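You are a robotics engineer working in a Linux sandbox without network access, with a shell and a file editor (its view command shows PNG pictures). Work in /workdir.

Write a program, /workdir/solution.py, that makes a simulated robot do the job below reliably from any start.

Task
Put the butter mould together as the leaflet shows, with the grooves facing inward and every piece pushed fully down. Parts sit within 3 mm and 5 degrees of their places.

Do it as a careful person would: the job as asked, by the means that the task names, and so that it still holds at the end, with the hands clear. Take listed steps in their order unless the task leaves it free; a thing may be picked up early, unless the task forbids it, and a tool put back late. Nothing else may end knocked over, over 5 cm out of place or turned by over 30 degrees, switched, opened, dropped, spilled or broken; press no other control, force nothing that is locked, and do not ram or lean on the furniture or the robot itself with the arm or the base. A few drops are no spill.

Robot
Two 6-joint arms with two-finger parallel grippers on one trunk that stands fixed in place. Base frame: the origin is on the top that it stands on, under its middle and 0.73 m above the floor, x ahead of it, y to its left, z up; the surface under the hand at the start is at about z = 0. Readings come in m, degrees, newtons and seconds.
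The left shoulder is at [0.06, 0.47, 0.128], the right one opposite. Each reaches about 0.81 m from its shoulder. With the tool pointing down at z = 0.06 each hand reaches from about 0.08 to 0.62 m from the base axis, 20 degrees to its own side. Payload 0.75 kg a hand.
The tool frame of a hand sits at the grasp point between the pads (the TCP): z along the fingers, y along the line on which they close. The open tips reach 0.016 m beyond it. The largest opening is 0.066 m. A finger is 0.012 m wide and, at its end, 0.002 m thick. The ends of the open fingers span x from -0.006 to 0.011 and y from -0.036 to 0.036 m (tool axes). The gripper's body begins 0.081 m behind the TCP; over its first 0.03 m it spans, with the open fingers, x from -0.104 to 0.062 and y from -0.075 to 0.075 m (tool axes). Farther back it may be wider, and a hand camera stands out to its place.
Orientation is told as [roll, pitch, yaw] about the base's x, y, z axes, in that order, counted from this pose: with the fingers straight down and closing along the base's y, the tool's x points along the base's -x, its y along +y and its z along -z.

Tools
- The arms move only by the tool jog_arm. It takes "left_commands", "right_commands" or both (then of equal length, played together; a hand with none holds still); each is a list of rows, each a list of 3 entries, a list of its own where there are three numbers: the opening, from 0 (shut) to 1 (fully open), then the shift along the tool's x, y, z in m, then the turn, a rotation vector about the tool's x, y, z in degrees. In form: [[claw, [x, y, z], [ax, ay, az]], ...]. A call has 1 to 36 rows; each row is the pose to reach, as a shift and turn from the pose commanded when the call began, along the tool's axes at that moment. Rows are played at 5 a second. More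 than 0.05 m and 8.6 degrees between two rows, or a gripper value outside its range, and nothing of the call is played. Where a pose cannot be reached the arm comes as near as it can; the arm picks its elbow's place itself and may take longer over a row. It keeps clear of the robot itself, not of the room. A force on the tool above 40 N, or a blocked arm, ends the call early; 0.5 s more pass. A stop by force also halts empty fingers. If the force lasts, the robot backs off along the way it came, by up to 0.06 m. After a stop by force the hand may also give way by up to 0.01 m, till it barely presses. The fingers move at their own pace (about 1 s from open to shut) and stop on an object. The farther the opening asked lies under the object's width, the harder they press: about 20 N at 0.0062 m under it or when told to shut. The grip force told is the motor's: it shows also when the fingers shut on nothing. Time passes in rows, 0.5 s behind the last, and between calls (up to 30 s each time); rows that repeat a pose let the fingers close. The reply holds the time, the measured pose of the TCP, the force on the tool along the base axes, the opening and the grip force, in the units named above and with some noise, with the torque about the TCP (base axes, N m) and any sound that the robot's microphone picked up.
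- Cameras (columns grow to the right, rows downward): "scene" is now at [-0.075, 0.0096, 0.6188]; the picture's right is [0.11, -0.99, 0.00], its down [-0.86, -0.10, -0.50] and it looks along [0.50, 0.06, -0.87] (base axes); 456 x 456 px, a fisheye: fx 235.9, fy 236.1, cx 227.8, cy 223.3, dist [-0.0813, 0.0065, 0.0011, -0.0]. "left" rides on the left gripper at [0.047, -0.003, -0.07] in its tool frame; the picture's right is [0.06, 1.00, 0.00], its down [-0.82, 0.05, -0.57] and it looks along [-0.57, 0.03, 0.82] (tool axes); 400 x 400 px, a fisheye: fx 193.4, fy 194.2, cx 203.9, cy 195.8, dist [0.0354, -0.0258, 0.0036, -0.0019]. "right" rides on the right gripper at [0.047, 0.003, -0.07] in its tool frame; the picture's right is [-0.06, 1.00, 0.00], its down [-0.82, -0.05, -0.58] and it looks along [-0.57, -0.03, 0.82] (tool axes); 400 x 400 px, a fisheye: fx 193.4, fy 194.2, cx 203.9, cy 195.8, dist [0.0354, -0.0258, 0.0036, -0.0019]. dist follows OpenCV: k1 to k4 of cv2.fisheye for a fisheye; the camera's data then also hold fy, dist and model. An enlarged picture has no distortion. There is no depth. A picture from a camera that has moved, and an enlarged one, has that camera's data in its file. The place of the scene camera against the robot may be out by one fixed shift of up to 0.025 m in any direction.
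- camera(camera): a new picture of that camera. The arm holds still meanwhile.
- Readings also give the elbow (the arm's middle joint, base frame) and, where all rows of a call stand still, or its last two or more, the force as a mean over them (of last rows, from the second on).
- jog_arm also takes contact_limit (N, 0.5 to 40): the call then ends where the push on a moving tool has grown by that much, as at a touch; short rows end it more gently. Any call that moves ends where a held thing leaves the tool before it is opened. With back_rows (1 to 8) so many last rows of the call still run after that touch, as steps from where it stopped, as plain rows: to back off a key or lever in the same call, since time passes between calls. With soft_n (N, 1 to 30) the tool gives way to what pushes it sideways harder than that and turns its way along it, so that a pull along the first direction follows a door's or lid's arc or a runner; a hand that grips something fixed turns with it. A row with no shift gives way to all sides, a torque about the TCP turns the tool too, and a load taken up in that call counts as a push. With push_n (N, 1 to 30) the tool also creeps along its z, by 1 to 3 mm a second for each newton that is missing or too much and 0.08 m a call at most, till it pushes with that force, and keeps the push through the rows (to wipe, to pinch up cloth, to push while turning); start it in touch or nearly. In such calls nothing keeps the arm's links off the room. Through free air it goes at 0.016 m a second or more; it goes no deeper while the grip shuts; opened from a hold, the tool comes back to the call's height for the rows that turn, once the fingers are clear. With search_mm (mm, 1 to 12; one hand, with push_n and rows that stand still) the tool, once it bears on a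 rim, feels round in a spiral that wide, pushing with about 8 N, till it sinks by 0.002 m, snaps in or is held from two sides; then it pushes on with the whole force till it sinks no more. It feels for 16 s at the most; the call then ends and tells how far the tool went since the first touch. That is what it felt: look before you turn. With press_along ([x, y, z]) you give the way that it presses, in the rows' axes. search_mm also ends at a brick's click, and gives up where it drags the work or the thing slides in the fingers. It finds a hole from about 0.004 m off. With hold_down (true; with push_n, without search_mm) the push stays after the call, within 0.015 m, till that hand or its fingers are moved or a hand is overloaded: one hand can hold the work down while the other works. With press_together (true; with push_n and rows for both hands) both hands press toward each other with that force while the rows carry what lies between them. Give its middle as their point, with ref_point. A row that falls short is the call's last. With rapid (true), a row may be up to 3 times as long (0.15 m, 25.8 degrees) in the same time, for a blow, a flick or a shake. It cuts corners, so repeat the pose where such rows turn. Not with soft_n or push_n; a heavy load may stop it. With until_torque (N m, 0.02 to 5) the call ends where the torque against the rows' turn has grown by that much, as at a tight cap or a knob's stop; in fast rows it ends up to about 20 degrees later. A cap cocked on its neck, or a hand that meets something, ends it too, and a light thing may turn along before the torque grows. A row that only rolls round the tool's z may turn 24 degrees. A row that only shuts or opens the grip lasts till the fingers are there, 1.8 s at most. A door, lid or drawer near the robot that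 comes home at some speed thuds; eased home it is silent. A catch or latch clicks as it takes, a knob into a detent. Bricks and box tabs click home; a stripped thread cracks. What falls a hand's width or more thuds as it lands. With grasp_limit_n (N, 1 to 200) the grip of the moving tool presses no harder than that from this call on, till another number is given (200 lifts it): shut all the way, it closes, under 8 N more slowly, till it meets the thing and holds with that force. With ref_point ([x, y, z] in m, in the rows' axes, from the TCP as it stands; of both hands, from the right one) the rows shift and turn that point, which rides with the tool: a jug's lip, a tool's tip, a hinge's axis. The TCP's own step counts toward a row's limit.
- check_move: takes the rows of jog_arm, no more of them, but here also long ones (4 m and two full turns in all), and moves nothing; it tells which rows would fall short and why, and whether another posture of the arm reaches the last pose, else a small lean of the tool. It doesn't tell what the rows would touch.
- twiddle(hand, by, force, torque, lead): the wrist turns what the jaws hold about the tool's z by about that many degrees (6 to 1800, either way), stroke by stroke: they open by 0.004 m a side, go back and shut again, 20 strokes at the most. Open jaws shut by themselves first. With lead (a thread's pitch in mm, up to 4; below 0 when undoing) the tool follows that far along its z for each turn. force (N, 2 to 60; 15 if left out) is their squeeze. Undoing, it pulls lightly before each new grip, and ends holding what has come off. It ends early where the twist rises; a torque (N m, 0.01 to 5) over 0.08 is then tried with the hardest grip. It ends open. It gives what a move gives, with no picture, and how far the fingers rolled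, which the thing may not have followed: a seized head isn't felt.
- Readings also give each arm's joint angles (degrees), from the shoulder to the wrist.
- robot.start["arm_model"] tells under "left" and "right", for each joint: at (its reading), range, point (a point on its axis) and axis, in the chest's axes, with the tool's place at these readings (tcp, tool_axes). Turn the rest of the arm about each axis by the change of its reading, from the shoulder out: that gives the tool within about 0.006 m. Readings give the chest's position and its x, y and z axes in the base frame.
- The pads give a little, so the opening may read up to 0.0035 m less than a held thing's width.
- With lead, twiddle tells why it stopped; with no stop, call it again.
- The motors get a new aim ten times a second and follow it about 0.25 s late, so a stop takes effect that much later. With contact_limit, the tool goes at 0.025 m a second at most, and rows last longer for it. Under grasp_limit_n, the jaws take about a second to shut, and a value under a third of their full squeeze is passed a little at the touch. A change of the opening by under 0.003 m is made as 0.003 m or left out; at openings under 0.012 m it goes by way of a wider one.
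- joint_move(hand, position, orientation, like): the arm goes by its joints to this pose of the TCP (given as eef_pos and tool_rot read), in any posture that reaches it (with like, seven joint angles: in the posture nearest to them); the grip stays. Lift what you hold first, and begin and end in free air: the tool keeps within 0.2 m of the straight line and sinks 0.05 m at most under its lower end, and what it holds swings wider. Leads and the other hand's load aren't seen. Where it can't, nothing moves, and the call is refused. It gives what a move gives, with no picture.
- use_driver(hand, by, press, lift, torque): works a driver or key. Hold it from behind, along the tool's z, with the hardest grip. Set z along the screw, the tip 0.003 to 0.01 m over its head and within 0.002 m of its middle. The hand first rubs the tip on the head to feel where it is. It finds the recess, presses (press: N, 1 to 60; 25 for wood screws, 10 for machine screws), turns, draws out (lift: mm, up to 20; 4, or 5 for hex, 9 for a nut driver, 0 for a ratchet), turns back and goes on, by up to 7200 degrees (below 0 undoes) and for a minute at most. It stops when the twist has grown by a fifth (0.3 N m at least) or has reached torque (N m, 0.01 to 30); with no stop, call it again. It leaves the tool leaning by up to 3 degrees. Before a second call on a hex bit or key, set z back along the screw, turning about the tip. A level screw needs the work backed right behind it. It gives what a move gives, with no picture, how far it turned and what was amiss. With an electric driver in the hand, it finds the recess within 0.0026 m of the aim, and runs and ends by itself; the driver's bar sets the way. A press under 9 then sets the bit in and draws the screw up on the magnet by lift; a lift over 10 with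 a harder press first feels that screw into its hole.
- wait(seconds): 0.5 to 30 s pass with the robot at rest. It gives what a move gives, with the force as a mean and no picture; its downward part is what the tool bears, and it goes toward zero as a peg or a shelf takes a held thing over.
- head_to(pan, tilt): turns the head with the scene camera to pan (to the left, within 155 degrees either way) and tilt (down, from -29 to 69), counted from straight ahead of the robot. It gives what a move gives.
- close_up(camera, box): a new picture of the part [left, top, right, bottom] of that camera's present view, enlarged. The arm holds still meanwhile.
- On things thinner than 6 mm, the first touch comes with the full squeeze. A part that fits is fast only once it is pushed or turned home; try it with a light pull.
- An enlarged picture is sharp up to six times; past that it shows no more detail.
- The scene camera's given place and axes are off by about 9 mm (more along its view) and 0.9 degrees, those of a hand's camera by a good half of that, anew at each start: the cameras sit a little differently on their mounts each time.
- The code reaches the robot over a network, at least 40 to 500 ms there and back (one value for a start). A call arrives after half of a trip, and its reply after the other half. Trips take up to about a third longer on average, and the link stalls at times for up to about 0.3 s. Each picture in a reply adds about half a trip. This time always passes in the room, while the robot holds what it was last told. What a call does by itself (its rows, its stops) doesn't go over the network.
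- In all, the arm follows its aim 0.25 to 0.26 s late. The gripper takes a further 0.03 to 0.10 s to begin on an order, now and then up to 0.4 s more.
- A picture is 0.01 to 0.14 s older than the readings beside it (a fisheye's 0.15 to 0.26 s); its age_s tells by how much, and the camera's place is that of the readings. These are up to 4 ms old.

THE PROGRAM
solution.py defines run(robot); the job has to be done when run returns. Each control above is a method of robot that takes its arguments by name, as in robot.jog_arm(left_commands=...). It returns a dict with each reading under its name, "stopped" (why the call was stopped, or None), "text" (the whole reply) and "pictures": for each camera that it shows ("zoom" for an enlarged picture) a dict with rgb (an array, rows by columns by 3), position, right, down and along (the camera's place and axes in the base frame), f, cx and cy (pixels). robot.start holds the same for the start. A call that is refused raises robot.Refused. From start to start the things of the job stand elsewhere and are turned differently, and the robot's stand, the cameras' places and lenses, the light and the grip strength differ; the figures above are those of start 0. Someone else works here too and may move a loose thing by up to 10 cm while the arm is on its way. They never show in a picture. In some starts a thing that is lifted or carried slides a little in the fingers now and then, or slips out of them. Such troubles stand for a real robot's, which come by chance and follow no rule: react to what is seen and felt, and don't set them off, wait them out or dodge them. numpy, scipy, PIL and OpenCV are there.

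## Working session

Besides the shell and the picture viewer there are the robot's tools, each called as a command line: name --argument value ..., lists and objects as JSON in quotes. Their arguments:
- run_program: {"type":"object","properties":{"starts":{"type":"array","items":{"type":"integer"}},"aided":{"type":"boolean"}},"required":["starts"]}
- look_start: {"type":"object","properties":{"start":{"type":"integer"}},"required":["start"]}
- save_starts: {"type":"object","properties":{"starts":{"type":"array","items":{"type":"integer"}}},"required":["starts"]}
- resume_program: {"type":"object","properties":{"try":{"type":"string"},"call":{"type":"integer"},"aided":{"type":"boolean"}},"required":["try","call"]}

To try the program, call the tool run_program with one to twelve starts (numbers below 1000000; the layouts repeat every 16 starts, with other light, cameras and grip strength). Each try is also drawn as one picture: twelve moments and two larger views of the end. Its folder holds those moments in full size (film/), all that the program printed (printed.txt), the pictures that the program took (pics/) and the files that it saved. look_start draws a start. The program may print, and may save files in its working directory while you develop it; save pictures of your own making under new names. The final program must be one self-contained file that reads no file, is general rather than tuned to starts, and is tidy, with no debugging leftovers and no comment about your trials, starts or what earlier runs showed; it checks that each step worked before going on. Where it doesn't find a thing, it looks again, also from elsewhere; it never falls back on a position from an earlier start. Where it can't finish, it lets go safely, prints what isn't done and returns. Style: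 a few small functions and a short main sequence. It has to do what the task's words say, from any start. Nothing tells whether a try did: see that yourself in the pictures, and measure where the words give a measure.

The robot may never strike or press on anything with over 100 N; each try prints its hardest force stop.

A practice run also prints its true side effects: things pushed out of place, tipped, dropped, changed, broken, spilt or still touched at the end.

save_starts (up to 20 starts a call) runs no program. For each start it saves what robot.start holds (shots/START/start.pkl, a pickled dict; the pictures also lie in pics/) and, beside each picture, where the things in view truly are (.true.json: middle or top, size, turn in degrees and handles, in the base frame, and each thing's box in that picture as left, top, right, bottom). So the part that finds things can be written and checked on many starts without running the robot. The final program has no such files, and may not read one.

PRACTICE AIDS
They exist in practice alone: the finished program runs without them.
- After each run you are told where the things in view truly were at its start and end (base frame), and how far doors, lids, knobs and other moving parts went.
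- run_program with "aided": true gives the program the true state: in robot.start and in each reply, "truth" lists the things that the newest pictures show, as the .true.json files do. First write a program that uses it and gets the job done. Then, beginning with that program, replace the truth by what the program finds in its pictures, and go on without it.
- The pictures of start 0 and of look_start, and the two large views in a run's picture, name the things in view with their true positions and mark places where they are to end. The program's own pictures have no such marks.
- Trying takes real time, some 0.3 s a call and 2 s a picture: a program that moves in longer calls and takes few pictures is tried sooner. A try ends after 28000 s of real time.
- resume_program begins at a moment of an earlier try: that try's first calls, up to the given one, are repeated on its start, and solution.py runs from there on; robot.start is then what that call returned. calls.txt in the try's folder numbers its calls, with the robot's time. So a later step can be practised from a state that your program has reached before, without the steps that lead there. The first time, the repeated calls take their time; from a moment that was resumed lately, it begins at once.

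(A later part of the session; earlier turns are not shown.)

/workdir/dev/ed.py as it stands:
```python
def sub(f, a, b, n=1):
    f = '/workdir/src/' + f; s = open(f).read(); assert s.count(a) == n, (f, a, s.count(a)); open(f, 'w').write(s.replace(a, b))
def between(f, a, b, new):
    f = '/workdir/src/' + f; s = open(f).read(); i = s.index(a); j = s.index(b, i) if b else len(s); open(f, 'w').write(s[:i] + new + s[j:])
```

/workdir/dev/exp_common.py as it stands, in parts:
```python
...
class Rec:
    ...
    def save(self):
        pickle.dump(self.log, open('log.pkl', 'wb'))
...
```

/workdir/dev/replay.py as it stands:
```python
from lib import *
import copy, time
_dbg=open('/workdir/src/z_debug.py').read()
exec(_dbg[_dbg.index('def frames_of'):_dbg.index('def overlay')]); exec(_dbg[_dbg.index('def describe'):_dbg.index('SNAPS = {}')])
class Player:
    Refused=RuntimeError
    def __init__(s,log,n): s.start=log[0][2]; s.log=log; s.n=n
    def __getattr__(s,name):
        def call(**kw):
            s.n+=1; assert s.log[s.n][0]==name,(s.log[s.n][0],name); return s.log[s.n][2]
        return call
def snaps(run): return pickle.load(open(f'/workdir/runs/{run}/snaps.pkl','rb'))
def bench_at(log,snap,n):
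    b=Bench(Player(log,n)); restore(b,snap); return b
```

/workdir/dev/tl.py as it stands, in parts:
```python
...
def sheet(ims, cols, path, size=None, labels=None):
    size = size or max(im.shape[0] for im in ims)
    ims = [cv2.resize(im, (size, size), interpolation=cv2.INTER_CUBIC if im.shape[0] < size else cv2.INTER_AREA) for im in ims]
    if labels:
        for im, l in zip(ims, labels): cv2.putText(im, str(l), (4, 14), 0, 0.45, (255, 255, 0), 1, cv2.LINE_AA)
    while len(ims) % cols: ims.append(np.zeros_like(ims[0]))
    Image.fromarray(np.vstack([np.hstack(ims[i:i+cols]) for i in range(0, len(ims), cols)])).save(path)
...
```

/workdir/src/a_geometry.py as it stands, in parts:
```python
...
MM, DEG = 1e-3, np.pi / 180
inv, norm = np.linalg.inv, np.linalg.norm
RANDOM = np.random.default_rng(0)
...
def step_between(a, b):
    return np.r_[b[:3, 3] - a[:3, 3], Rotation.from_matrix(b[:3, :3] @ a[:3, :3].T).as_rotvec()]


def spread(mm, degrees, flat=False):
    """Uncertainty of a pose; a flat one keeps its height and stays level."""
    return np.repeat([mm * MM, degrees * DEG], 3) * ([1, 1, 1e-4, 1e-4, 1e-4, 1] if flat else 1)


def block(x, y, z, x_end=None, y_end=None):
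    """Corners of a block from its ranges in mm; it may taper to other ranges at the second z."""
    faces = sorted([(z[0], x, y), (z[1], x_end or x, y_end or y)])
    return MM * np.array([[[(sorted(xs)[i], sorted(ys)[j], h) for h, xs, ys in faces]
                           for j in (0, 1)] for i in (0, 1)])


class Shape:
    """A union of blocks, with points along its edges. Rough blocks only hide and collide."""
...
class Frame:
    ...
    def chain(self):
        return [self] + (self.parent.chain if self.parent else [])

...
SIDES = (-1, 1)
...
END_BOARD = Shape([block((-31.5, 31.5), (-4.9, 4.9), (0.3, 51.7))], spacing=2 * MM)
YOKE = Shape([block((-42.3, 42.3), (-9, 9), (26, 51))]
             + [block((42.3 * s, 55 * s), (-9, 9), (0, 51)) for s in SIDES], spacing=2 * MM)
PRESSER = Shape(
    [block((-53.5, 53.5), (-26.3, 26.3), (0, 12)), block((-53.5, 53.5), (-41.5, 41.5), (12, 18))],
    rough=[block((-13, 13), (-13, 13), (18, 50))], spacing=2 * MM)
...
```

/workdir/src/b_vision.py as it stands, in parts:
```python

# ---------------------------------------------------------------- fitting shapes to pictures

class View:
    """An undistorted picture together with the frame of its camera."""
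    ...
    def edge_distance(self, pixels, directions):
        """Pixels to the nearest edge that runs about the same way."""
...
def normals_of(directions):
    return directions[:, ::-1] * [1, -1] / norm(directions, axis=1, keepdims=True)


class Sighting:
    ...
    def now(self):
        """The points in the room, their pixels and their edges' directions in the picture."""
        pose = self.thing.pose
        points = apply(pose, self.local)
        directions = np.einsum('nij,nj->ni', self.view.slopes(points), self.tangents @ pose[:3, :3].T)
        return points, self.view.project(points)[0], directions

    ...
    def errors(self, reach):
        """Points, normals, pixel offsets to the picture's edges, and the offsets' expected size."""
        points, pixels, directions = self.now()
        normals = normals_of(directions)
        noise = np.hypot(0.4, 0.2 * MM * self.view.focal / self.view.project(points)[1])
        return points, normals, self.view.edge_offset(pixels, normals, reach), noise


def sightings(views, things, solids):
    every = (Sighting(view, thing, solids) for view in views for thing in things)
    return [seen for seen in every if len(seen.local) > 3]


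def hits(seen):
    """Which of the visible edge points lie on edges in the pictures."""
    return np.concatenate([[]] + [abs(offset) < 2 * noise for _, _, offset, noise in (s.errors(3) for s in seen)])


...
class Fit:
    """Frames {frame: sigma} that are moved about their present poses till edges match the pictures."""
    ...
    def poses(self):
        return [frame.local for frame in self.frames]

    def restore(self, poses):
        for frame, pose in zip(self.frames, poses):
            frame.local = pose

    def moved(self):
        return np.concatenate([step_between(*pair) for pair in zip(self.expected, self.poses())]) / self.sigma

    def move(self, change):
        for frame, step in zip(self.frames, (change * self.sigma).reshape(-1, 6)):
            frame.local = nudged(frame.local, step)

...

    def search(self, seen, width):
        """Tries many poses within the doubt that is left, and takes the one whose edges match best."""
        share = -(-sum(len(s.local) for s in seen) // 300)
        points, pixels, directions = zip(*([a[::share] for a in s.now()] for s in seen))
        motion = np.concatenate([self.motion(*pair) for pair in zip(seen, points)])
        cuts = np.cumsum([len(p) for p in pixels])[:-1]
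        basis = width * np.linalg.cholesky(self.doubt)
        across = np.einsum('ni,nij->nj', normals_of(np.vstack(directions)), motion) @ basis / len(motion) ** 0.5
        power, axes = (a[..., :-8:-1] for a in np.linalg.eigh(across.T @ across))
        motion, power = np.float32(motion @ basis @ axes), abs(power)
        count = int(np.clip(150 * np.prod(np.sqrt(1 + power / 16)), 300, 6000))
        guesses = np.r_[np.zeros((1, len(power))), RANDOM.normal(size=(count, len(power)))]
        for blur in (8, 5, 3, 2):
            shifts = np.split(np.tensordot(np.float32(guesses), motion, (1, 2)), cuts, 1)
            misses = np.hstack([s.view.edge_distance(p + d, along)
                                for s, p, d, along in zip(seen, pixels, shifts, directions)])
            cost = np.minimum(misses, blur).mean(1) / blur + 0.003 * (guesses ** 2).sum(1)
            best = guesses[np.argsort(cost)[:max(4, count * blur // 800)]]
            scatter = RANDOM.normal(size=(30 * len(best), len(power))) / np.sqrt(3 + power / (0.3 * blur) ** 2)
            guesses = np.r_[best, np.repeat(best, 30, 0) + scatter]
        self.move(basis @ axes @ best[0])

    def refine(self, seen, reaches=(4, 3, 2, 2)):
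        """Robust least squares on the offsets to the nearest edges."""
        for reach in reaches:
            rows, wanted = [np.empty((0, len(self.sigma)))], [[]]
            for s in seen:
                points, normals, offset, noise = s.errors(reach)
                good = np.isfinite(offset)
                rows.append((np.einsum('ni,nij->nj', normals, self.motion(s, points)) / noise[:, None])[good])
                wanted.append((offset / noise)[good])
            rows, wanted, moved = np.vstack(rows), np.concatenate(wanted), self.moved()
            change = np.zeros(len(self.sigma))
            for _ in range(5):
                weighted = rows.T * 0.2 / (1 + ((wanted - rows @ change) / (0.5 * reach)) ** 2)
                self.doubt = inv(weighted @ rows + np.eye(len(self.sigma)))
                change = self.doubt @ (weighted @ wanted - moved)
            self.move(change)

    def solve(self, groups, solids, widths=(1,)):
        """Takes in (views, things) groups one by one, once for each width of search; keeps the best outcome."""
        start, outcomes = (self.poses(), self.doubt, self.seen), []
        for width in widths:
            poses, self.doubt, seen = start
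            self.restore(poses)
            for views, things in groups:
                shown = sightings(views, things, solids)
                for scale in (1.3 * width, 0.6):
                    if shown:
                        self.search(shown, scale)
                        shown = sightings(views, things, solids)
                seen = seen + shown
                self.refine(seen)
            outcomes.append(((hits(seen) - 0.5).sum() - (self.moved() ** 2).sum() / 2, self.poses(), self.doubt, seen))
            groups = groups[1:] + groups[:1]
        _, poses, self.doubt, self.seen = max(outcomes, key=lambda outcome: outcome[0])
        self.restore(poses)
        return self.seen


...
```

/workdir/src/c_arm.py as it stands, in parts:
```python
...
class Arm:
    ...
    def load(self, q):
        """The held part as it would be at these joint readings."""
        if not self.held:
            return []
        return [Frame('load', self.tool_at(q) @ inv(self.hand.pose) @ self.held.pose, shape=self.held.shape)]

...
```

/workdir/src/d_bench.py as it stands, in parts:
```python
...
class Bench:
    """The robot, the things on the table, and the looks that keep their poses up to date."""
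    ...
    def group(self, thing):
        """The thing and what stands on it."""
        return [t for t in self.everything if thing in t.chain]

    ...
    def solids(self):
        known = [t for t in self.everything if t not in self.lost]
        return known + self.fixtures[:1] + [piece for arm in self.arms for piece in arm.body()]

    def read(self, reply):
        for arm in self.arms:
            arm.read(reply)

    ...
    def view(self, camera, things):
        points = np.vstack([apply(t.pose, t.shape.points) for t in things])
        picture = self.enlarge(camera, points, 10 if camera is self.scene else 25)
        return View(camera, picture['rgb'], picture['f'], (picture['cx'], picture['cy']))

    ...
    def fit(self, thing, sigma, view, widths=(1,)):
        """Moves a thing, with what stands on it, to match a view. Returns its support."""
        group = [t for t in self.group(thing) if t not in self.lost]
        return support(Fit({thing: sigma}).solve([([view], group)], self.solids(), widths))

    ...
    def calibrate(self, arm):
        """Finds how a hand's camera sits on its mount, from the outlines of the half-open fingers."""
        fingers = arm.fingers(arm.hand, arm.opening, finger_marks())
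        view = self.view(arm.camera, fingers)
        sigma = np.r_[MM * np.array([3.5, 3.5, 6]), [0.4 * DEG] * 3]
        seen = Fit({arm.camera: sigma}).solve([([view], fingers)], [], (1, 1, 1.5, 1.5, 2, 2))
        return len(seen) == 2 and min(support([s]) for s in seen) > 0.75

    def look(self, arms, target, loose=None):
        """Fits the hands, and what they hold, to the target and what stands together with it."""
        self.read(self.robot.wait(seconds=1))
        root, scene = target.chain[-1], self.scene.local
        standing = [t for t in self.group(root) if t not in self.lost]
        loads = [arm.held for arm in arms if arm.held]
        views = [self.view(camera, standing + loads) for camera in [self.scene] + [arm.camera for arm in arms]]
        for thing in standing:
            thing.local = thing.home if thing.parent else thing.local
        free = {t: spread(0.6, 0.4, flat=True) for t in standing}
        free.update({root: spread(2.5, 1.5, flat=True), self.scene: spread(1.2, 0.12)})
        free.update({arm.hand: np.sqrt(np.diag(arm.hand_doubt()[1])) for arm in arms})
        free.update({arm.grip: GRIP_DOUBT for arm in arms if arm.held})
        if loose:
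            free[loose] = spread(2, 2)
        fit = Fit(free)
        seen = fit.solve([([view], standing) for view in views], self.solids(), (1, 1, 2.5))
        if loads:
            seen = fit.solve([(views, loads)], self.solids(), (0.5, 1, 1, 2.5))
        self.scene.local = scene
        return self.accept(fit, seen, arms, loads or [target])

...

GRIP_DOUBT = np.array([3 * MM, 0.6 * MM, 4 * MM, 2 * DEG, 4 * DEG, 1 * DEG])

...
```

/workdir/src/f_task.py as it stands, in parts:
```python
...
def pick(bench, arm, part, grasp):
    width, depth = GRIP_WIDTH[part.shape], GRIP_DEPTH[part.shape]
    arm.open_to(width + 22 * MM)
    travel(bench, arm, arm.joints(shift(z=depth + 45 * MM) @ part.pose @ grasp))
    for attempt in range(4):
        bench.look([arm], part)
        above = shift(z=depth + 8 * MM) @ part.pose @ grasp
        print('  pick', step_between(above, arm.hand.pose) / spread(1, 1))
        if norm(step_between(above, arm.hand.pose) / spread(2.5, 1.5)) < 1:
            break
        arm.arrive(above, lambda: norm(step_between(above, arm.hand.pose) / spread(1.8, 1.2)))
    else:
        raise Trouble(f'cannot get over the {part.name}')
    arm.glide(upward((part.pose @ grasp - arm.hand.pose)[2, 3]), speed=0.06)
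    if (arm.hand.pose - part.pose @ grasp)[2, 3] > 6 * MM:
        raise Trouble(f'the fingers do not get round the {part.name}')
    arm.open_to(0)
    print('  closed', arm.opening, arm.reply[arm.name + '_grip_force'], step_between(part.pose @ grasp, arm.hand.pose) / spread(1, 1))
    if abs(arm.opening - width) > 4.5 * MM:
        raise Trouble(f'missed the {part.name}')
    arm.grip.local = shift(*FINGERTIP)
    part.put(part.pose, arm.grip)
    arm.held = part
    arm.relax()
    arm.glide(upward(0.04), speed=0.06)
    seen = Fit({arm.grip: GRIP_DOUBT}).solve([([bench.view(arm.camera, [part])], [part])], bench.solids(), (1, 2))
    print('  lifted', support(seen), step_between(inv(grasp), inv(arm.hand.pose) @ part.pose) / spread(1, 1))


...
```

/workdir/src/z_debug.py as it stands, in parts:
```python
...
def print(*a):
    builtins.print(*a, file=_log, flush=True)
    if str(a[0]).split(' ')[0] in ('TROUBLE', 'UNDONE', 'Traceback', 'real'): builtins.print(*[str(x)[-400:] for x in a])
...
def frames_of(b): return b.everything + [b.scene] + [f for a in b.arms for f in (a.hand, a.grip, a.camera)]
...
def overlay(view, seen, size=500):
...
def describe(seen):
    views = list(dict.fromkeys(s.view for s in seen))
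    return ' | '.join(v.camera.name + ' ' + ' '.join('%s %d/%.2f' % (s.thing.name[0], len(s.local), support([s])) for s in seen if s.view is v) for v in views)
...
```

```bash
cd /workdir/dev && cat > u4.py <<'EOF'
from replay import *
_acc=Bench.accept; last={}
def acc(self,fit,seen,arms,wanted):
    last['seen']=seen; last['fit']=fit; return seen
Bench.accept=acc
ims=[]
for a in sys.argv[1:]:
    run,n=a.split(':'); n=int(n); log=load(run); v=snaps(run)['look',n]
    b=bench_at(log,v[0],n); _l=b.scene.local
    _solve=Fit.solve
    def solve(self,g,s,w=(1,)):
        seen=_solve(self,g,s,w); last['im']=np.hstack([cv2.resize(overlay(x,seen,2),(600,600)) for x in dict.fromkeys(q.view for q in seen)]); last['d']=describe(seen); last['m']=self.moved()*self.sigma; return seen
    Fit.solve=solve
    b.look([b.arms[i] for i in v[1]],frames_of(b)[v[2]]); Fit.solve=_solve
    print(a,last['d']); 
    for f,m in zip(last['fit'].frames,last['m'].reshape(-1,6)): print('   ',f.name,(m/spread(1,1)).round(1))
    ims.append(last['im'])
w=max(i.shape[1] for i in ims)
Image.fromarray(np.vstack([np.pad(i,((0,0),(0,w-i.shape[1]),(0,0))) for i in ims])).save('/tmp/a.png')
EOF
OMP_NUM_THREADS=1 python u4.py 018_start12:88 018_start10:506
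```

```text
018_start12:88 right b 800/0.86 l 282/0.63 | scene b 708/0.73 l 153/0.76 | left b 203/0.93 l 142/0.87
    base [-3.2  0.6 -0.   0.  -0.  -0. ]
    scene [ 0.1  0.   0.1 -0.   0.1  0. ]
    left hand [ 1.1  0.1 -0.4  0.   0.5 -0.3]
    right hand [ 3.4 -1.2  0.4  0.1  0.  -0. ]
    left grip [-1.5  0.1  0.4 -0.4  0.2  0. ]
018_start10:506 left b 189/0.99 l 76/1.00 l 20/1.00 e 29/0.97 e 16/0.88 y 104/0.81 | right b 148/0.71 l 183/0.87 l 158/0.88 y 71/0.80 e 75/0.87 e 36/0.97 y 191/0.45 | scene b 265/0.95 l 105/0.99 l 39/0.85 e 72/0.96 y 151/0.85
    base [ 0.5 -0.3 -0.  -0.  -0.   0. ]
    long board [-0.1  0.3 -0.  -0.  -0.   0.1]
    long board [-0.1 -0.2  0.   0.   0.   0.1]
    yoke [-0.7 -0.2 -0.  -0.  -0.   0.3]
    end board [-0.2  0.7 -0.  -0.  -0.   0.3]
    end board [-0.4  0.2  0.  -0.  -0.   0.1]
    scene [ 0.1 -0.   1.   0.1  0.1 -0. ]
    left hand [-0.5 -0.2  0.7  0.2 -0.2  0.1]
    right hand [-0.5  0.7 -0.  -0.3 -0.1 -0.1]
    left grip [-0.   0.1 -1.  -0.5 -0.6 -0.2]
```

View /tmp/a.png

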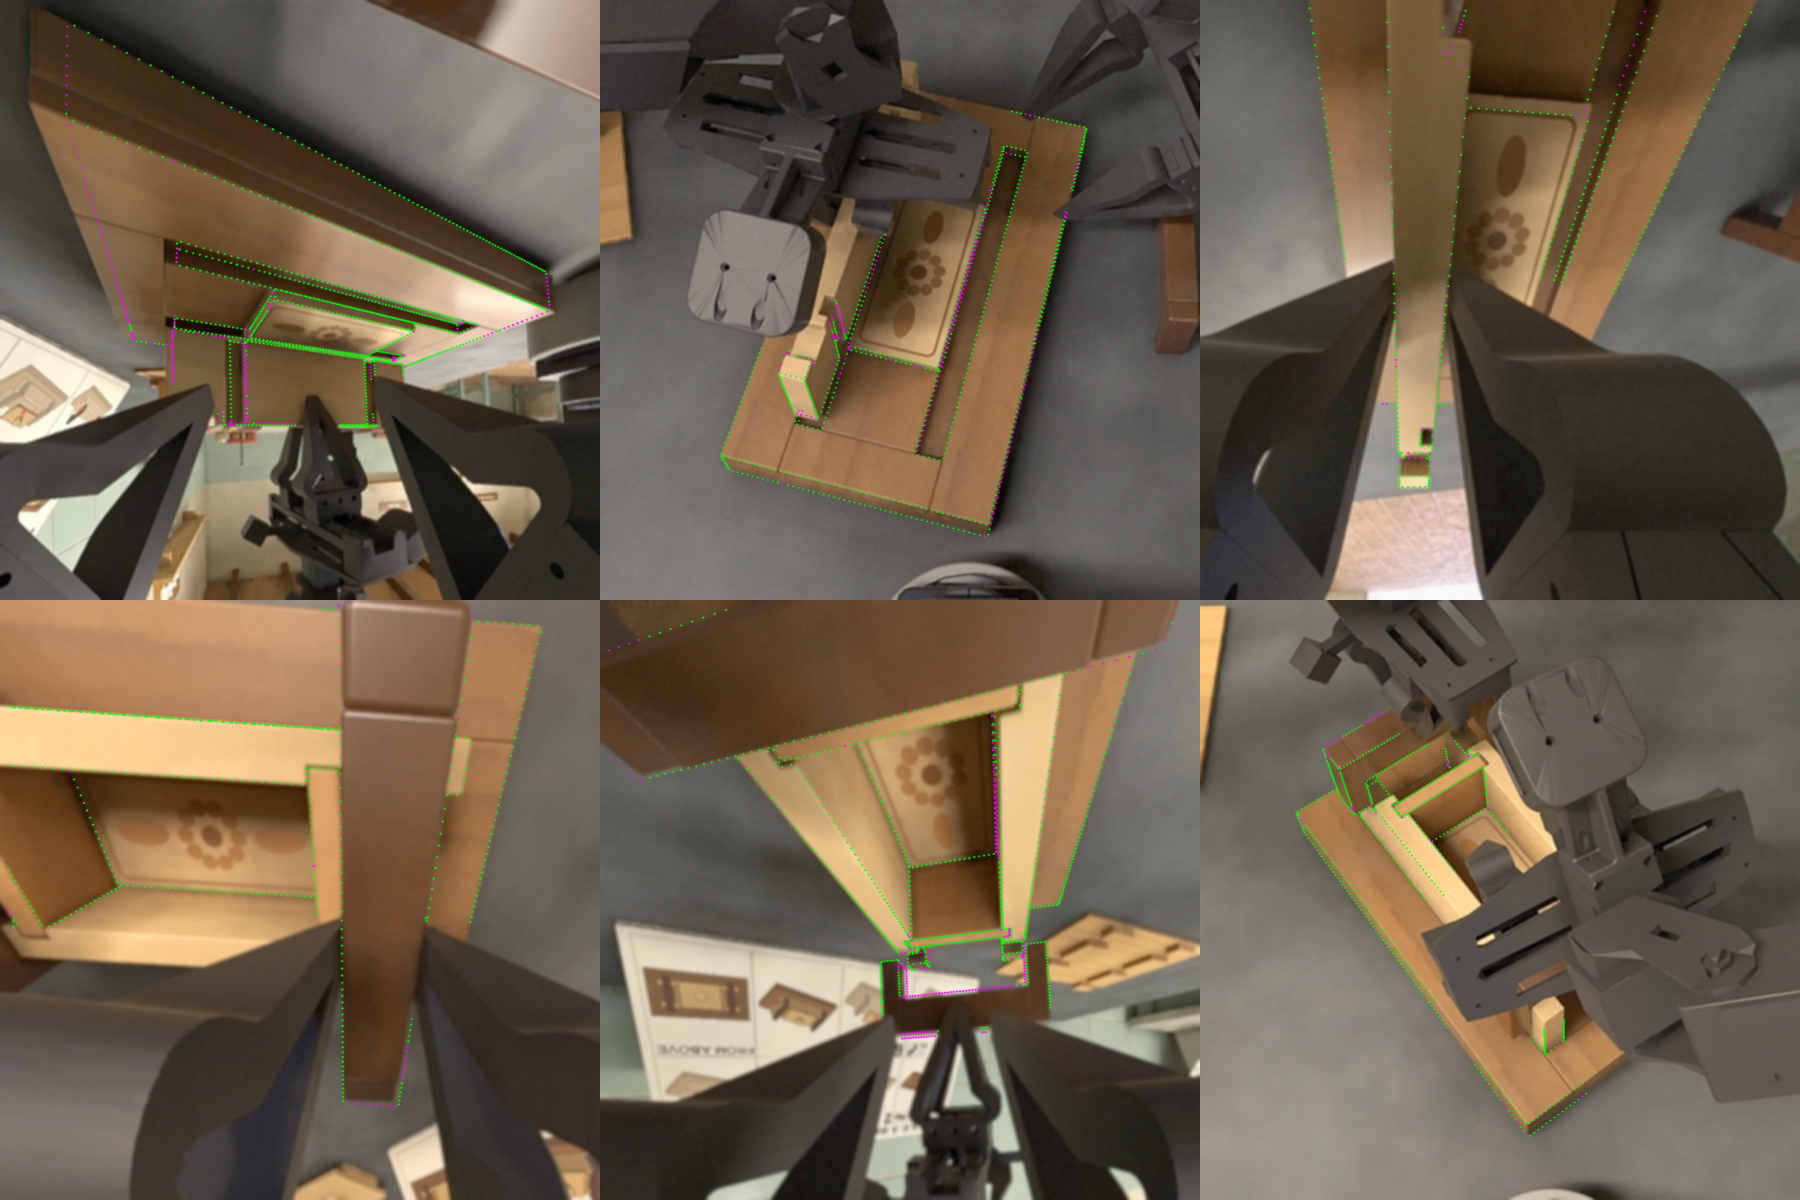

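```bash
cd /workdir/dev && python - <<'EOF'
from ed import *
between('b_vision.py', "    def search(self, seen, width):", "    def refine(", '''    def search(self, seen, width):
        """Tries many poses within the doubt that is left, and takes the one whose edges match best."""
        basis = width * np.linalg.cholesky(self.doubt)
        points, pixels, directions = zip(*(s.now() for s in seen))
        motion = np.concatenate([self.motion(*pair) for pair in zip(seen, points)]) @ basis
        pixels, directions = np.vstack(pixels), np.vstack(directions)
        across = np.einsum('ni,nij->nj', normals_of(directions), motion)
        power, axes = (a[..., :-8:-1] for a in np.linalg.eigh(across.T @ across / len(across)))
        leverage = np.cumsum(((across @ axes) ** 2 / (abs(power) + 0.5)).sum(1) + 1)
        chosen = np.searchsorted(leverage, np.linspace(0, leverage[-1], 250, endpoint=False))
        cuts = np.searchsorted(chosen, np.cumsum([len(p) for p in points])[:-1])
        pixels, directions, motion = pixels[chosen], directions[chosen], np.float32(motion[chosen] @ axes)
        power = ((across[chosen] @ axes) ** 2).mean(0)
        count = int(np.clip(150 * np.prod(np.sqrt(1 + power / 16)), 300, 6000))
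        guesses = np.r_[np.zeros((1, len(power))), RANDOM.normal(size=(count, len(power)))]
        for blur in (8, 5, 3, 2):
            places = np.split(pixels + np.tensordot(np.float32(guesses), motion, (1, 2)), cuts, 1)
            misses = np.hstack([s.view.edge_distance(*pair)
                                for s, *pair in zip(seen, places, np.split(directions, cuts))])
            cost = np.minimum(misses, blur).mean(1) / blur + 0.003 * (guesses ** 2).sum(1)
            best = guesses[np.argsort(cost)[:max(4, count * blur // 800)]]
            scatter = RANDOM.normal(size=(30 * len(best), len(power))) / np.sqrt(3 + power / (0.3 * blur) ** 2)
            guesses = np.r_[best, np.repeat(best, 30, 0) + scatter]
        self.move(basis @ axes @ best[0])

''')
between('b_vision.py', "    def solve(self, groups", "\n\n# ------", '''    def solve(self, views, things, solids, widths=(1,)):
        """Takes in more of what is seen, once for each width of search, and keeps the best outcome."""
        start, outcomes = (self.poses(), self.doubt), []
        for width in widths:
            self.restore(start[0])
            self.doubt, shown = start[1], sightings(views, things, solids)
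            for scale in (1.3 * width, 0.6):
                if shown:
                    self.search(shown, scale)
                    shown = sightings(views, things, solids)
            seen = self.seen + shown
            self.refine(seen)
            outcomes.append(((hits(seen) - 0.5).sum() - (self.moved() ** 2).sum() / 2, self.poses(), self.doubt, seen))
        _, poses, self.doubt, self.seen = max(outcomes, key=lambda outcome: outcome[0])
        self.restore(poses)
        return self.seen
''')
sub('d_bench.py', "solve([([view], group)], ", "solve([view], group, ")
sub('d_bench.py', "solve([([view], fingers)], ", "solve([view], fingers, ")
sub('d_bench.py', """        seen = fit.solve([([view], standing) for view in views], self.solids(), (1, 1, 2.5))
        if loads:
            seen = fit.solve([(views, loads)], self.solids(), (0.5, 1, 1, 2.5))""", """        for view in views:
            seen = fit.solve([view], standing, self.solids(), WIDTHS)
        if loads:
            seen = fit.solve(views, loads, self.solids(), WIDTHS)""")
sub('d_bench.py', "GRIP_DOUBT = ", "WIDTHS = (0.5, 1, 1, 2.5)\nGRIP_DOUBT = ")
sub('f_task.py', "solve([([bench.view(arm.camera, [part])], [part])], ", "solve([bench.view(arm.camera, [part])], [part], ")
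EOF
cat > u5.py <<'EOF'
"""benchmark: each logged look, with the hands' priors perturbed; compares scores and poses with the best ever found"""
from replay import *
import os
last={}
def acc(self,fit,seen,arms,wanted):
    last['score']=(hits(seen)-.5).sum(); ref=wanted[0].chain[-1] if not any(a.held for a in arms) else self.base
    last['p']=inv(self.base.pose)@wanted[0].pose if any(a.held for a in arms) else inv(wanted[0].pose)@arms[0].hand.pose
    last['held']=any(a.held for a in arms); return seen
Bench.accept=acc
for a in sys.argv[2:]: exec(a)
best=pickle.load(open('/tmp/best.pkl','rb')) if os.path.exists('/tmp/best.pkl') else {}
res={}; t=time.time(); rng=np.random.default_rng(int(sys.argv[1]))
for run in ('018_start10','018_start11','018_start12'):
    log=load(run); S=snaps(run)
    for (k,n),v in S.items():
        if k!='look' or v[3] or n<30: continue
        b=bench_at(log,v[0],n)
        for a in b.arms: a.gap=a.gap+rng.normal(size=6)*spread(1.5,.3)
        b.look([b.arms[i] for i in v[1]],frames_of(b)[v[2]]); res[run,n]=dict(last)
for k,r in res.items():
    if k not in best or r['score']>best[k]['score']: best[k]=r
pickle.dump(best,open('/tmp/best.pkl','wb')); pickle.dump(res,open('/tmp/res%s.pkl'%sys.argv[1],'wb'))
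print('time',round((time.time()-t)/len(res),2),'mean score',np.mean([r['score'] for r in res.values()]).round(1))
EOF
cat > u6.py <<'EOF'
from replay import *
R={a:pickle.load(open('/tmp/res%s.pkl'%a,'rb')) for a in sys.argv[1:]}
best={k:max((r[k] for r in R.values()),key=lambda r:r['score']) for k in next(iter(R.values()))}
for a,res in R.items():
    for held in (True,False):
        K=[k for k in res if res[k]['held']==held]
        d=np.array([abs(step_between(best[k]['p'],res[k]['p'])/spread(1,1)) for k in K]); df=np.array([best[k]['score']-res[k]['score'] for k in K])
        print(a,'held' if held else 'pick',len(K),'deficit mean %.1f >40: %d'%(df.mean(),(df>40).sum()),' off>1mm:',(d[:,:3].max(1)>1).sum(),'>2mm:',(d[:,:3].max(1)>2).sum(),[(k[0][-2:],k[1],int(f)) for k,f in zip(K,df) if f>60])
EOF
rm -f /tmp/best.pkl; (OMP_NUM_THREADS=1 python u5.py 1 & OMP_NUM_THREADS=1 python u5.py 2 "WIDTHS=(0.5,1,1,1,1.5,1.5,2.5,2.5)"; wait); python u6.py 1 2
```

```text
time 1.06 mean score 457.1
time 1.06 mean score 461.5
1 held 75 deficit mean 40.7 >40: 21  off>1mm: 6 >2mm: 1 [('10', 52, 73), ('10', 72, 65), ('10', 229, 165), ('10', 377, 65), ('10', 570, 86), ('10', 613, 190), ('11', 70, 91), ('11', 189, 61), ('11', 387, 215), ('11', 401, 97), ('12', 100, 99), ('12', 253, 519), ('12', 261, 79), ('12', 390, 334), ('12', 400, 364)]
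1 pick 52 deficit mean 28.4 >40: 12  off>1mm: 9 >2mm: 4 [('10', 408, 72), ('10', 537, 128), ('11', 91, 77), ('11', 353, 84), ('11', 429, 108), ('12', 126, 329), ('12', 236, 140), ('12', 363, 62), ('12', 423, 68)]
2 held 75 deficit mean 50.3 >40: 26  off>1mm: 4 >2mm: 0 [('10', 66, 77), ('10', 82, 127), ('10', 136, 231), ('10', 210, 352), ('10', 367, 71), ('10', 387, 89), ('10', 580, 139), ('10', 586, 87), ('11', 52, 453), ('11', 322, 91), ('11', 330, 120), ('11', 377, 90), ('11', 451, 228), ('11', 465, 62), ('12', 78, 317), ('12', 88, 140), ('12', 320, 133), ('12', 382, 280), ('12', 448, 179)]
2 pick 52 deficit mean 25.4 >40: 10  off>1mm: 3 >2mm: 1 [('10', 181, 87), ('10', 269, 189), ('11', 37, 89), ('12', 121, 157), ('12', 178, 126), ('12', 241, 252), ('12', 296, 69)]
```

```bash
cd /workdir/dev && cat > u7.py <<'EOF'
from replay import *
import lib
last={}
def acc(self,fit,seen,arms,wanted):
    print('  %.0f'%(hits(seen)-.5).sum(),describe(seen),' moved',' '.join('%s %.1f'%(f.name[:7],x) for f,x in zip(fit.frames,abs(fit.moved()).reshape(-1,6).max(1)) if x>1.5)); return seen
Bench.accept=acc
rng=np.random.default_rng(0)
for a in sys.argv[1:]:
    run,n=a.split(':'); n=int(n); log=load(run); v=snaps(run)['look',n]; print(a)
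    for rep in range(4):
        b=bench_at(log,v[0],n)
        for a in b.arms: a.gap=a.gap+rng.normal(size=6)*spread(1.5,.3)
        b.look([b.arms[i] for i in v[1]],frames_of(b)[v[2]])
EOF
OMP_NUM_THREADS=1 python u7.py 018_start12:253 018_start11:52 018_start10:210 018_start12:126
```

```text
018_start12:253
  844 scene b 541/0.52 l 266/0.44 l 295/0.64 e 106/0.44 e 103/0.38 | left b 279/0.94 l 130/0.93 l 239/0.95 e 83/0.61 e 79/0.86 | right b 479/0.94 l 207/0.93 l 246/0.96 e 54/1.00 e 150/0.91  moved end boa 2.0
  886 scene b 536/0.57 l 250/0.55 l 312/0.67 e 106/0.16 e 104/0.56 | left b 276/0.93 l 128/0.93 l 240/0.95 e 83/0.61 e 73/0.86 | right b 480/0.94 l 202/0.93 l 244/0.96 e 52/1.00 e 149/0.91  moved end boa 2.0
  903 scene b 541/0.59 l 265/0.56 l 255/0.66 e 106/0.17 e 104/0.61 | left b 282/0.94 l 130/0.92 l 241/0.95 e 83/0.61 e 79/0.85 | right b 479/0.94 l 202/0.93 l 246/0.96 e 52/1.00 e 149/0.91  moved end boa 2.0
  745 scene b 541/0.51 l 264/0.41 l 255/0.49 e 106/0.18 e 104/0.35 | left b 275/0.94 l 130/0.91 l 243/0.95 e 81/0.60 e 75/0.89 | right b 479/0.94 l 203/0.93 l 246/0.96 e 52/1.00 e 148/0.91  moved end boa 2.0
018_start11:52
  556 scene b 766/0.53 l 247/0.53 | left b 289/0.97 l 142/0.83 | right b 897/0.87 l 328/0.54  moved right h 2.2 left gr 1.6
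  656 scene b 781/0.54 l 254/0.69 | left b 283/1.00 l 134/0.98 | right b 906/0.86 l 259/0.65  moved left gr 4.7
  668 scene b 782/0.55 l 252/0.73 | left b 279/1.00 l 134/0.96 | right b 897/0.86 l 329/0.63  moved right h 1.7 left gr 4.6
  680 scene b 779/0.54 l 255/0.80 | left b 281/1.00 l 133/0.97 | right b 897/0.87 l 261/0.65  moved right h 1.6 left gr 4.8
018_start10:210
  496 scene b 428/0.45 l 270/0.19 l 88/0.27 e 98/0.33 | left b 299/0.76 l 199/0.99 l 57/0.91 e 80/0.91 | right b 370/0.89 l 234/0.94 l 271/0.96 e 121/0.81  moved long bo 1.6
  797 scene b 436/0.70 l 253/0.73 l 81/0.95 e 98/0.59 | left b 324/0.78 l 208/1.00 l 52/0.90 e 79/0.92 | right b 365/0.88 l 234/0.93 l 180/0.95 e 122/0.80  moved 
  830 scene b 423/0.69 l 263/0.75 l 109/0.92 e 98/0.63 | left b 314/0.75 l 201/1.00 l 53/0.92 e 79/0.91 | right b 337/0.88 l 235/0.93 l 279/0.96 e 123/0.80  moved long bo 1.5
  860 scene b 419/0.73 l 257/0.80 l 105/0.85 e 98/0.58 | left b 311/0.75 l 196/0.99 l 55/0.91 e 79/0.94 | right b 378/0.89 l 235/0.94 l 277/0.96 e 122/0.80  moved long bo 1.5
018_start12:126
  292 scene r 604/0.50 l 362/0.78 e 159/0.60 | left r 257/0.73 l 159/0.95 e 102/0.94 e 6/1.00  moved 
  284 scene r 605/0.50 l 358/0.75 e 161/0.60 | left r 257/0.72 l 158/0.96 e 99/0.97 e 9/0.89  moved left ha 1.5
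  286 scene r 607/0.51 l 381/0.70 e 159/0.66 | left r 258/0.73 l 159/0.95 e 102/0.95 e 5/1.00  moved 
  346 scene r 605/0.53 l 357/0.82 e 161/0.71 | left r 259/0.73 l 160/0.96 e 102/0.93 e 7/1.00  moved 
```

```bash
cd /workdir/dev && grep -E "look (253|126):" ../runs/018_start12/debug.txt | cut -c1-250; OMP_NUM_THREADS=1 python u4.py 018_start12:126 2>&1 | tail -8; sed -i 's/def solve(self,g,s,w=(1,)):/def solve(self,*a):/; s/_solve(self,g,s,w)/_solve(self,*a)/' u4.py; OMP_NUM_THREADS=1 python u4.py 018_start12:126 018_start12:253
```

```text
    look 126: scene r 605/0.69 l 360/0.93 e 159/0.93 | left r 257/0.73 l 158/0.95 e 101/0.95 e 9/0.89  moved 
    look 253: scene b 539/0.93 l 263/0.90 l 271/0.96 e 106/0.96 e 104/0.87 | left b 276/0.94 l 129/0.93 l 241/0.95 e 83/0.63 e 79/0.84 | right b 479/0.94 l 203/0.93 l 246/0.96 e 52/1.00 e 149/0.91  moved end board 2.0
Traceback (most recent call last):
  File "/workdir/dev/u4.py", line 14, in <module>
    b.look([b.arms[i] for i in v[1]],frames_of(b)[v[2]]); Fit.solve=_solve
    ~~~~~~^^^^^^^^^^^^^^^^^^^^^^^^^^^^^^^^^^^^^^^^^^^^^^
  File "/workdir/src/d_bench.py", line 165, in look
    seen = fit.solve([view], standing, self.solids(), WIDTHS)
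TypeError: solve() takes from 3 to 4 positional arguments but 5 were given
018_start12:126 scene r 605/0.69 l 364/0.93 e 159/0.94 | left r 257/0.74 l 158/0.95 e 101/0.95 e 7/1.00
    rack [ 0.2  0.4 -0.  -0.   0.   0. ]
    long board [ 0.2  0.4  0.   0.  -0.   0.1]
    end board [-0.2  0.7  0.  -0.  -0.  -0. ]
    end board [ 0.2  0.5  0.  -0.  -0.  -0.1]
    scene [-0.  -0.1  0.   0.1 -0.  -0. ]
    left hand [-0.  -0.  -0.   0.2 -0.   0.1]
018_start12:253 scene b 539/0.92 l 260/0.90 l 249/0.96 e 107/0.94 e 103/0.87 | left b 280/0.94 l 128/0.94 l 241/0.95 e 83/0.63 e 78/0.83 | right b 479/0.94 l 205/0.93 l 246/0.96 e 52/1.00 e 150/0.91
    base [-1.  1. -0. -0. -0.  0.]
    long board [ 0.4 -0.1  0.  -0.   0.  -0.1]
    long board [0.6 0.3 0.  0.  0.  0. ]
    end board [ 1.2 -0.5  0.   0.   0.  -0. ]
    scene [0.3 0.1 0.3 0.1 0.1 0. ]
    left hand [-0.6 -1.   0.9 -0.1 -0.1  0.1]
    right hand [ 0.2 -1.2 -1.6 -0.1 -0.1  0.1]
    left grip [ 0.4 -0.3 -1.   0.3 -0.9  0.5]
```

View /tmp/a.png

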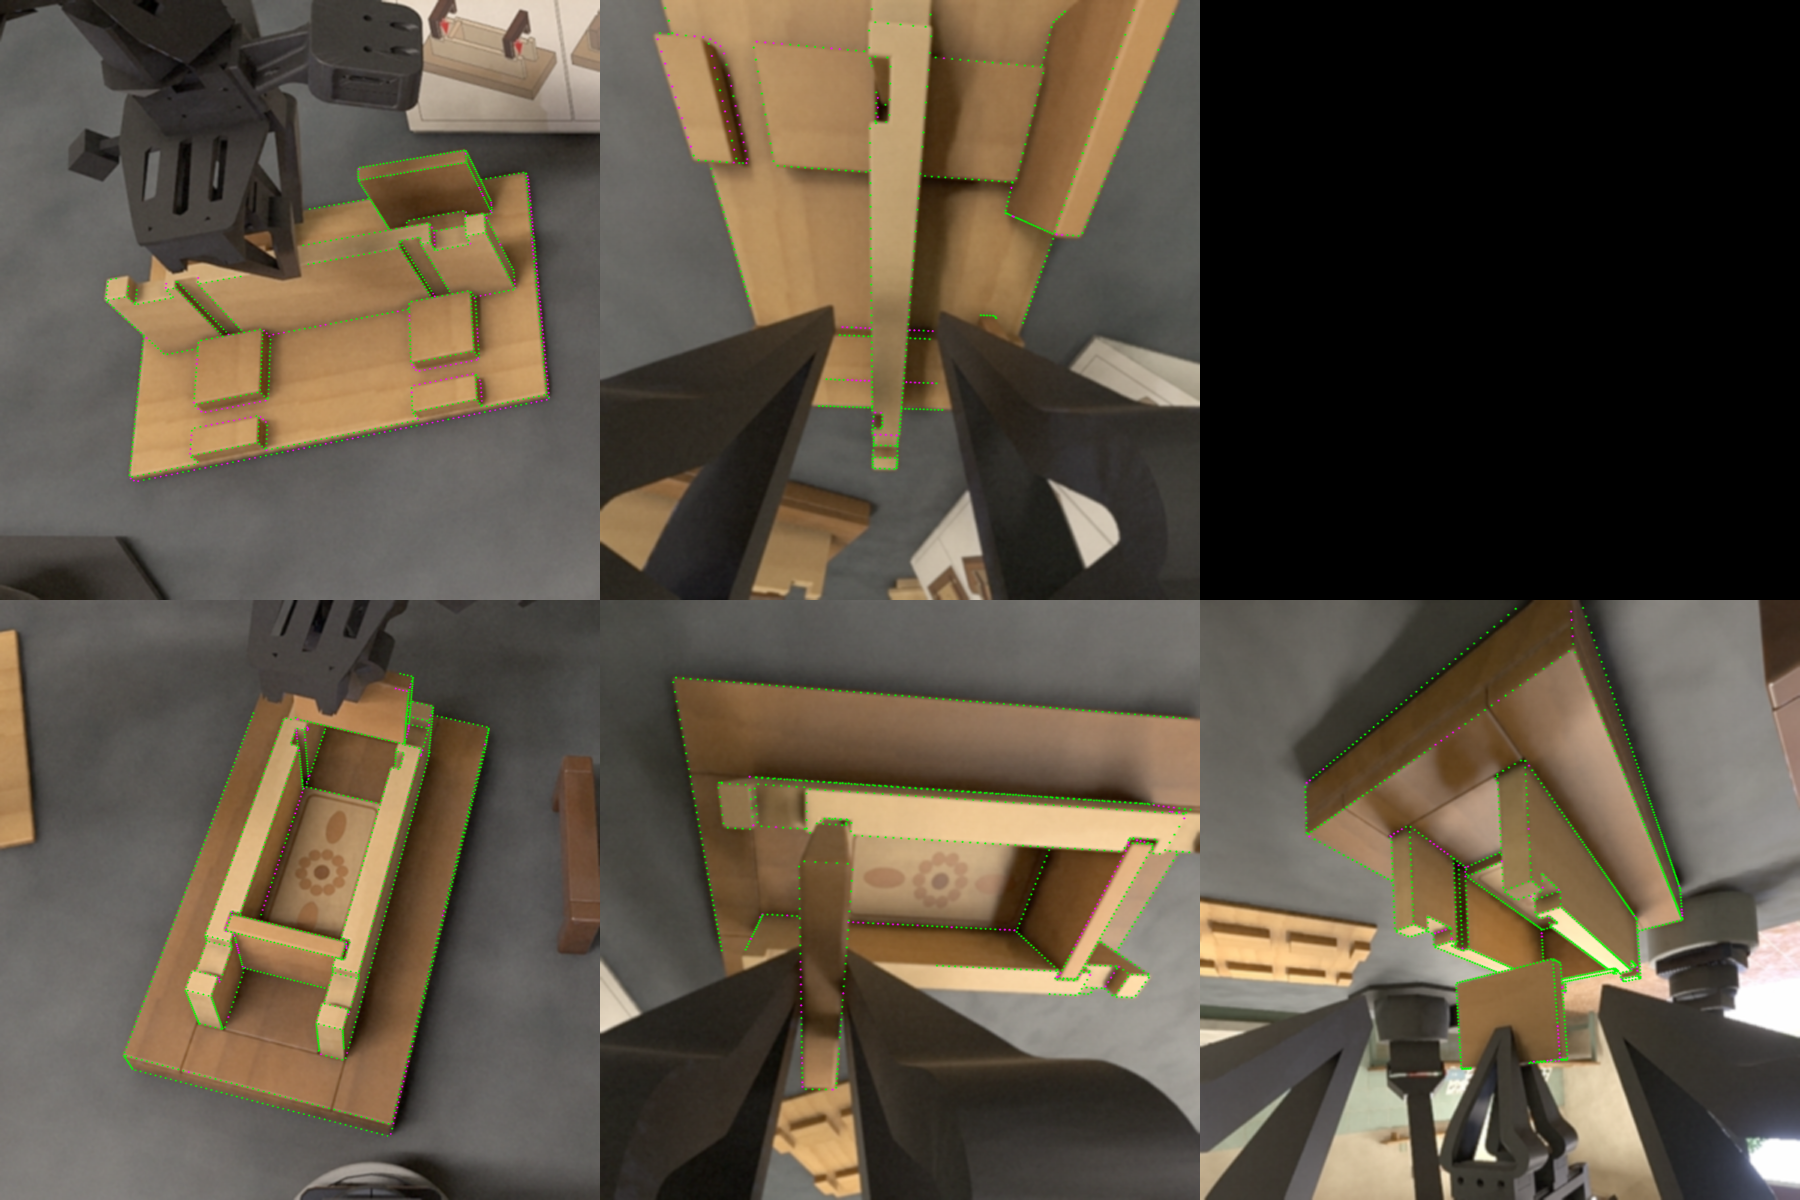

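```bash
cd /workdir/dev && python - <<'EOF'
s=open('u5.py').read()
s=s.replace("    last['score']=(hits(seen)-.5).sum(); ref","    ref").replace("for a in sys.argv[2:]: exec(a)","""import lib
for a in sys.argv[2:]: exec(a,vars(lib))
_solve=Fit.solve
def solve(self,*a):
    seen=_solve(self,*a); last['score']=(hits(seen)-.5).sum()-(self.moved()**2).sum()/2; return seen
Fit.solve=solve""")
open('u5.py','w').write(s)
EOF
rm -f /tmp/best.pkl; (OMP_NUM_THREADS=1 python u5.py 1 & OMP_NUM_THREADS=1 python u5.py 2 "WIDTHS=(0.5,1,1,1,1.5,1.5,2.5,2.5)"; wait); python u6.py 1 2
```

```text
time 1.08 mean score 623.7
time 2.09 mean score 629.4
1 held 75 deficit mean 11.9 >40: 7  off>1mm: 6 >2mm: 1 [('10', 229, 64), ('11', 122, 71)]
1 pick 52 deficit mean 6.0 >40: 1  off>1mm: 9 >2mm: 5 []
2 held 75 deficit mean 5.5 >40: 2  off>1mm: 3 >2mm: 0 []
2 pick 52 deficit mean 1.1 >40: 0  off>1mm: 3 >2mm: 2 []
```

```bash
cd /workdir/dev && sed -i 's/^WIDTHS = .*/WIDTHS = (0.5, 1, 1, 1.5, 1.5, 2.5)/' ../src/d_bench.py && cat > u8.py <<'EOF'
from replay import *
import lib
which=sys.argv[1]
def yoke(p): return Shape([block((-p[0],p[0]),(-p[1],p[1]),(p[2],p[3]))]+[block((p[0]*s,p[4]*s),(-p[1],p[1]),(p[5],p[3])) for s in SIDES],spacing=2*MM)
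def presser(p): return Shape([block((-p[0],p[0]),(-p[1],p[1]),(p[2],p[3])),block((-p[4],p[4]),(-p[5],p[5]),(p[3],p[6]))],rough=[block((-13,13),(-13,13),(p[6],50))],spacing=2*MM)
make,p0,S0={'yoke':(yoke,[42.3,9,26,51,55,0],YOKE),'presser':(presser,[53.5,26.3,0,12,53.5,41.5,18],PRESSER)}[which]
cases=[]; _solve=Fit.solve; last={}
def solve(self,*a):
    seen=_solve(self,*a); last['c']=(self,self.poses(),list(dict.fromkeys(s.view for s in seen)),list(dict.fromkeys(s.thing for s in seen)),a[2]); return seen
Fit.solve=solve; Bench.accept=lambda *a: None
for run in ('018_start10','018_start11','018_start12'):
    log=load(run); S=snaps(run)
    for (k,n),v in S.items():
        if k!='look' or n<290: continue
        b=bench_at(log,v[0],n); tg=frames_of(b)[v[2]]
        if not any(t.shape is S0 for t in b.group(tg.chain[-1])+[a.held for a in b.arms if a.held]): continue
        b.look([b.arms[i] for i in v[1]],tg); c=last['c']
        for vw in c[2]: vw.chamfer=None
        cases.append((c,[t for t in c[3] if t.shape is S0]))
print(len(cases))
def score(p):
    sh=make(p); tot=0; n=0
    for (fit,poses,views,things,solids),mine in cases:
        for t in mine: t.shape=sh
        fit.restore(poses); seen=sightings(views,things,solids); fit.refine(seen,(3,2))
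        for s in seen:
            if s.thing in mine:
                _,_,o,nz=s.errors(3); tot+=np.nan_to_num(np.exp(-(o/nz/1.5)**2/2)).sum(); n+=len(o)
    return tot/n
p=np.array(p0,float); best=score(p); print(best)
for step in (.8,.4):
    for i in range(len(p)):
        for sg in (1,-1):
            imp=False
            while True:
                q=p.copy(); q[i]+=sg*step; s=score(q)
                if s>best+5e-4: best,p,imp=s,q,True
                else: break
            if imp: break
    print(step,p,best,flush=True)
EOF
(OMP_NUM_THREADS=1 python u8.py yoke > /tmp/y.txt & OMP_NUM_THREADS=1 python u8.py presser > /tmp/p.txt; wait); cat /tmp/y.txt /tmp/p.txt
```

```text
61
0.6910307421431057
0.8 [43.1  8.2 26.  51.  55.   0. ] 0.72190641434001
0.4 [42.7  8.6 26.8 50.6 54.6  0. ] 0.7662517669549948
22
0.8072504482689017
0.8 [53.5 27.1  0.  12.8 53.5 41.5 18. ] 0.8096131613130357
0.4 [53.5 26.7  0.  12.4 53.5 41.5 18. ] 0.8142228440594715
```

```bash
cd /workdir/dev && python - <<'EOF'
from ed import *
sub('a_geometry.py', """YOKE = Shape([block((-42.3, 42.3), (-9, 9), (26, 51))]
             + [block((42.3 * s, 55 * s), (-9, 9), (0, 51)) for s in SIDES], spacing=2 * MM)""", """YOKE = Shape([block((-42.7, 42.7), (-8.6, 8.6), (26.6, 50.6))]
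             + [block((42.7 * s, 54.6 * s), (-8.6, 8.6), (0.3, 50.6)) for s in SIDES], spacing=2 * MM)""")
EOF
grep -A40 "PLAN presser" ../runs/018_start12/debug.txt | grep look | cut -c1-200; cat > u9.py <<'EOF'
from replay import *
ims=[]; _solve=Fit.solve; last={}
def solve(self,*a):
    seen=_solve(self,*a); last['seen']=seen; last['sc']=b.scene.local; return seen
Fit.solve=solve
for a in sys.argv[2:]:
    run,n=a.split(':'); n=int(n); log=load(run); v=snaps(run)['look',n]
    b=bench_at(log,v[0],n); b.look([b.arms[i] for i in v[1]],frames_of(b)[v[2]]); b.scene.local=last['sc']
    for s in last['seen']:
        if s.thing.name==sys.argv[1] and s.view.camera is not b.arms[v[1][0]].camera:
            im=overlay(s.view,[s],5); px=s.now()[1]*5; c=((px.min(0)+px.max(0))/2).astype(int); r=int(np.ptp(px,axis=0).max()*.62)
            ims.append(np.pad(im,((r,r),(r,r),(0,0)))[c[1]:c[1]+2*r,c[0]:c[0]+2*r])
sheet(ims,2,'/tmp/a.png',750)
EOF
```

```text
    look 423: right p 160/0.97 | scene p 304/0.96  moved 
    look 428: scene p 263/0.95 | right p 151/1.00  moved 
    look 440: left b 347/0.66 l 172/0.88 l 175/0.78 y 149/0.65 y 241/0.81 e 74/0.93 e 42/0.69 p 260/0.92 | scene p 162/0.81 b 317/0.88 l 83/0.96 l 125/0.88 y 271/0.71 e 44/0.89 | right p 132/0.99 b 15
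    look 448: right b 148/0.98 l 48/0.85 l 32/0.84 y 75/0.75 y 198/0.85 e 40/0.75 p 131/1.00 | left b 348/0.68 l 169/0.91 l 76/0.70 y 207/0.64 y 249/0.80 e 23/0.87 e 41/0.85 p 339/0.94 | scene p 174/0
    look 454: scene b 300/0.80 l 79/0.89 l 114/0.96 y 262/0.73 e 78/0.88 p 136/0.87 | right b 154/0.97 l 56/0.84 l 33/0.94 y 77/0.62 y 181/0.94 e 5/0.40 e 71/0.83 p 132/1.00 | left b 348/0.65 l 121/0.
    look 461: scene b 324/0.91 l 69/0.88 l 125/0.88 p 152/0.89 y 263/0.62 e 80/0.91 | right b 181/0.98 l 68/0.93 l 55/0.85 p 153/0.99 y 110/0.63 y 187/0.85 e 18/0.56 e 74/0.97 | left b 326/0.75 l 122/
```

```bash
cd /workdir/dev && OMP_NUM_THREADS=1 python u9.py presser 018_start12:448 018_start12:461
```

```text
(no output)
```

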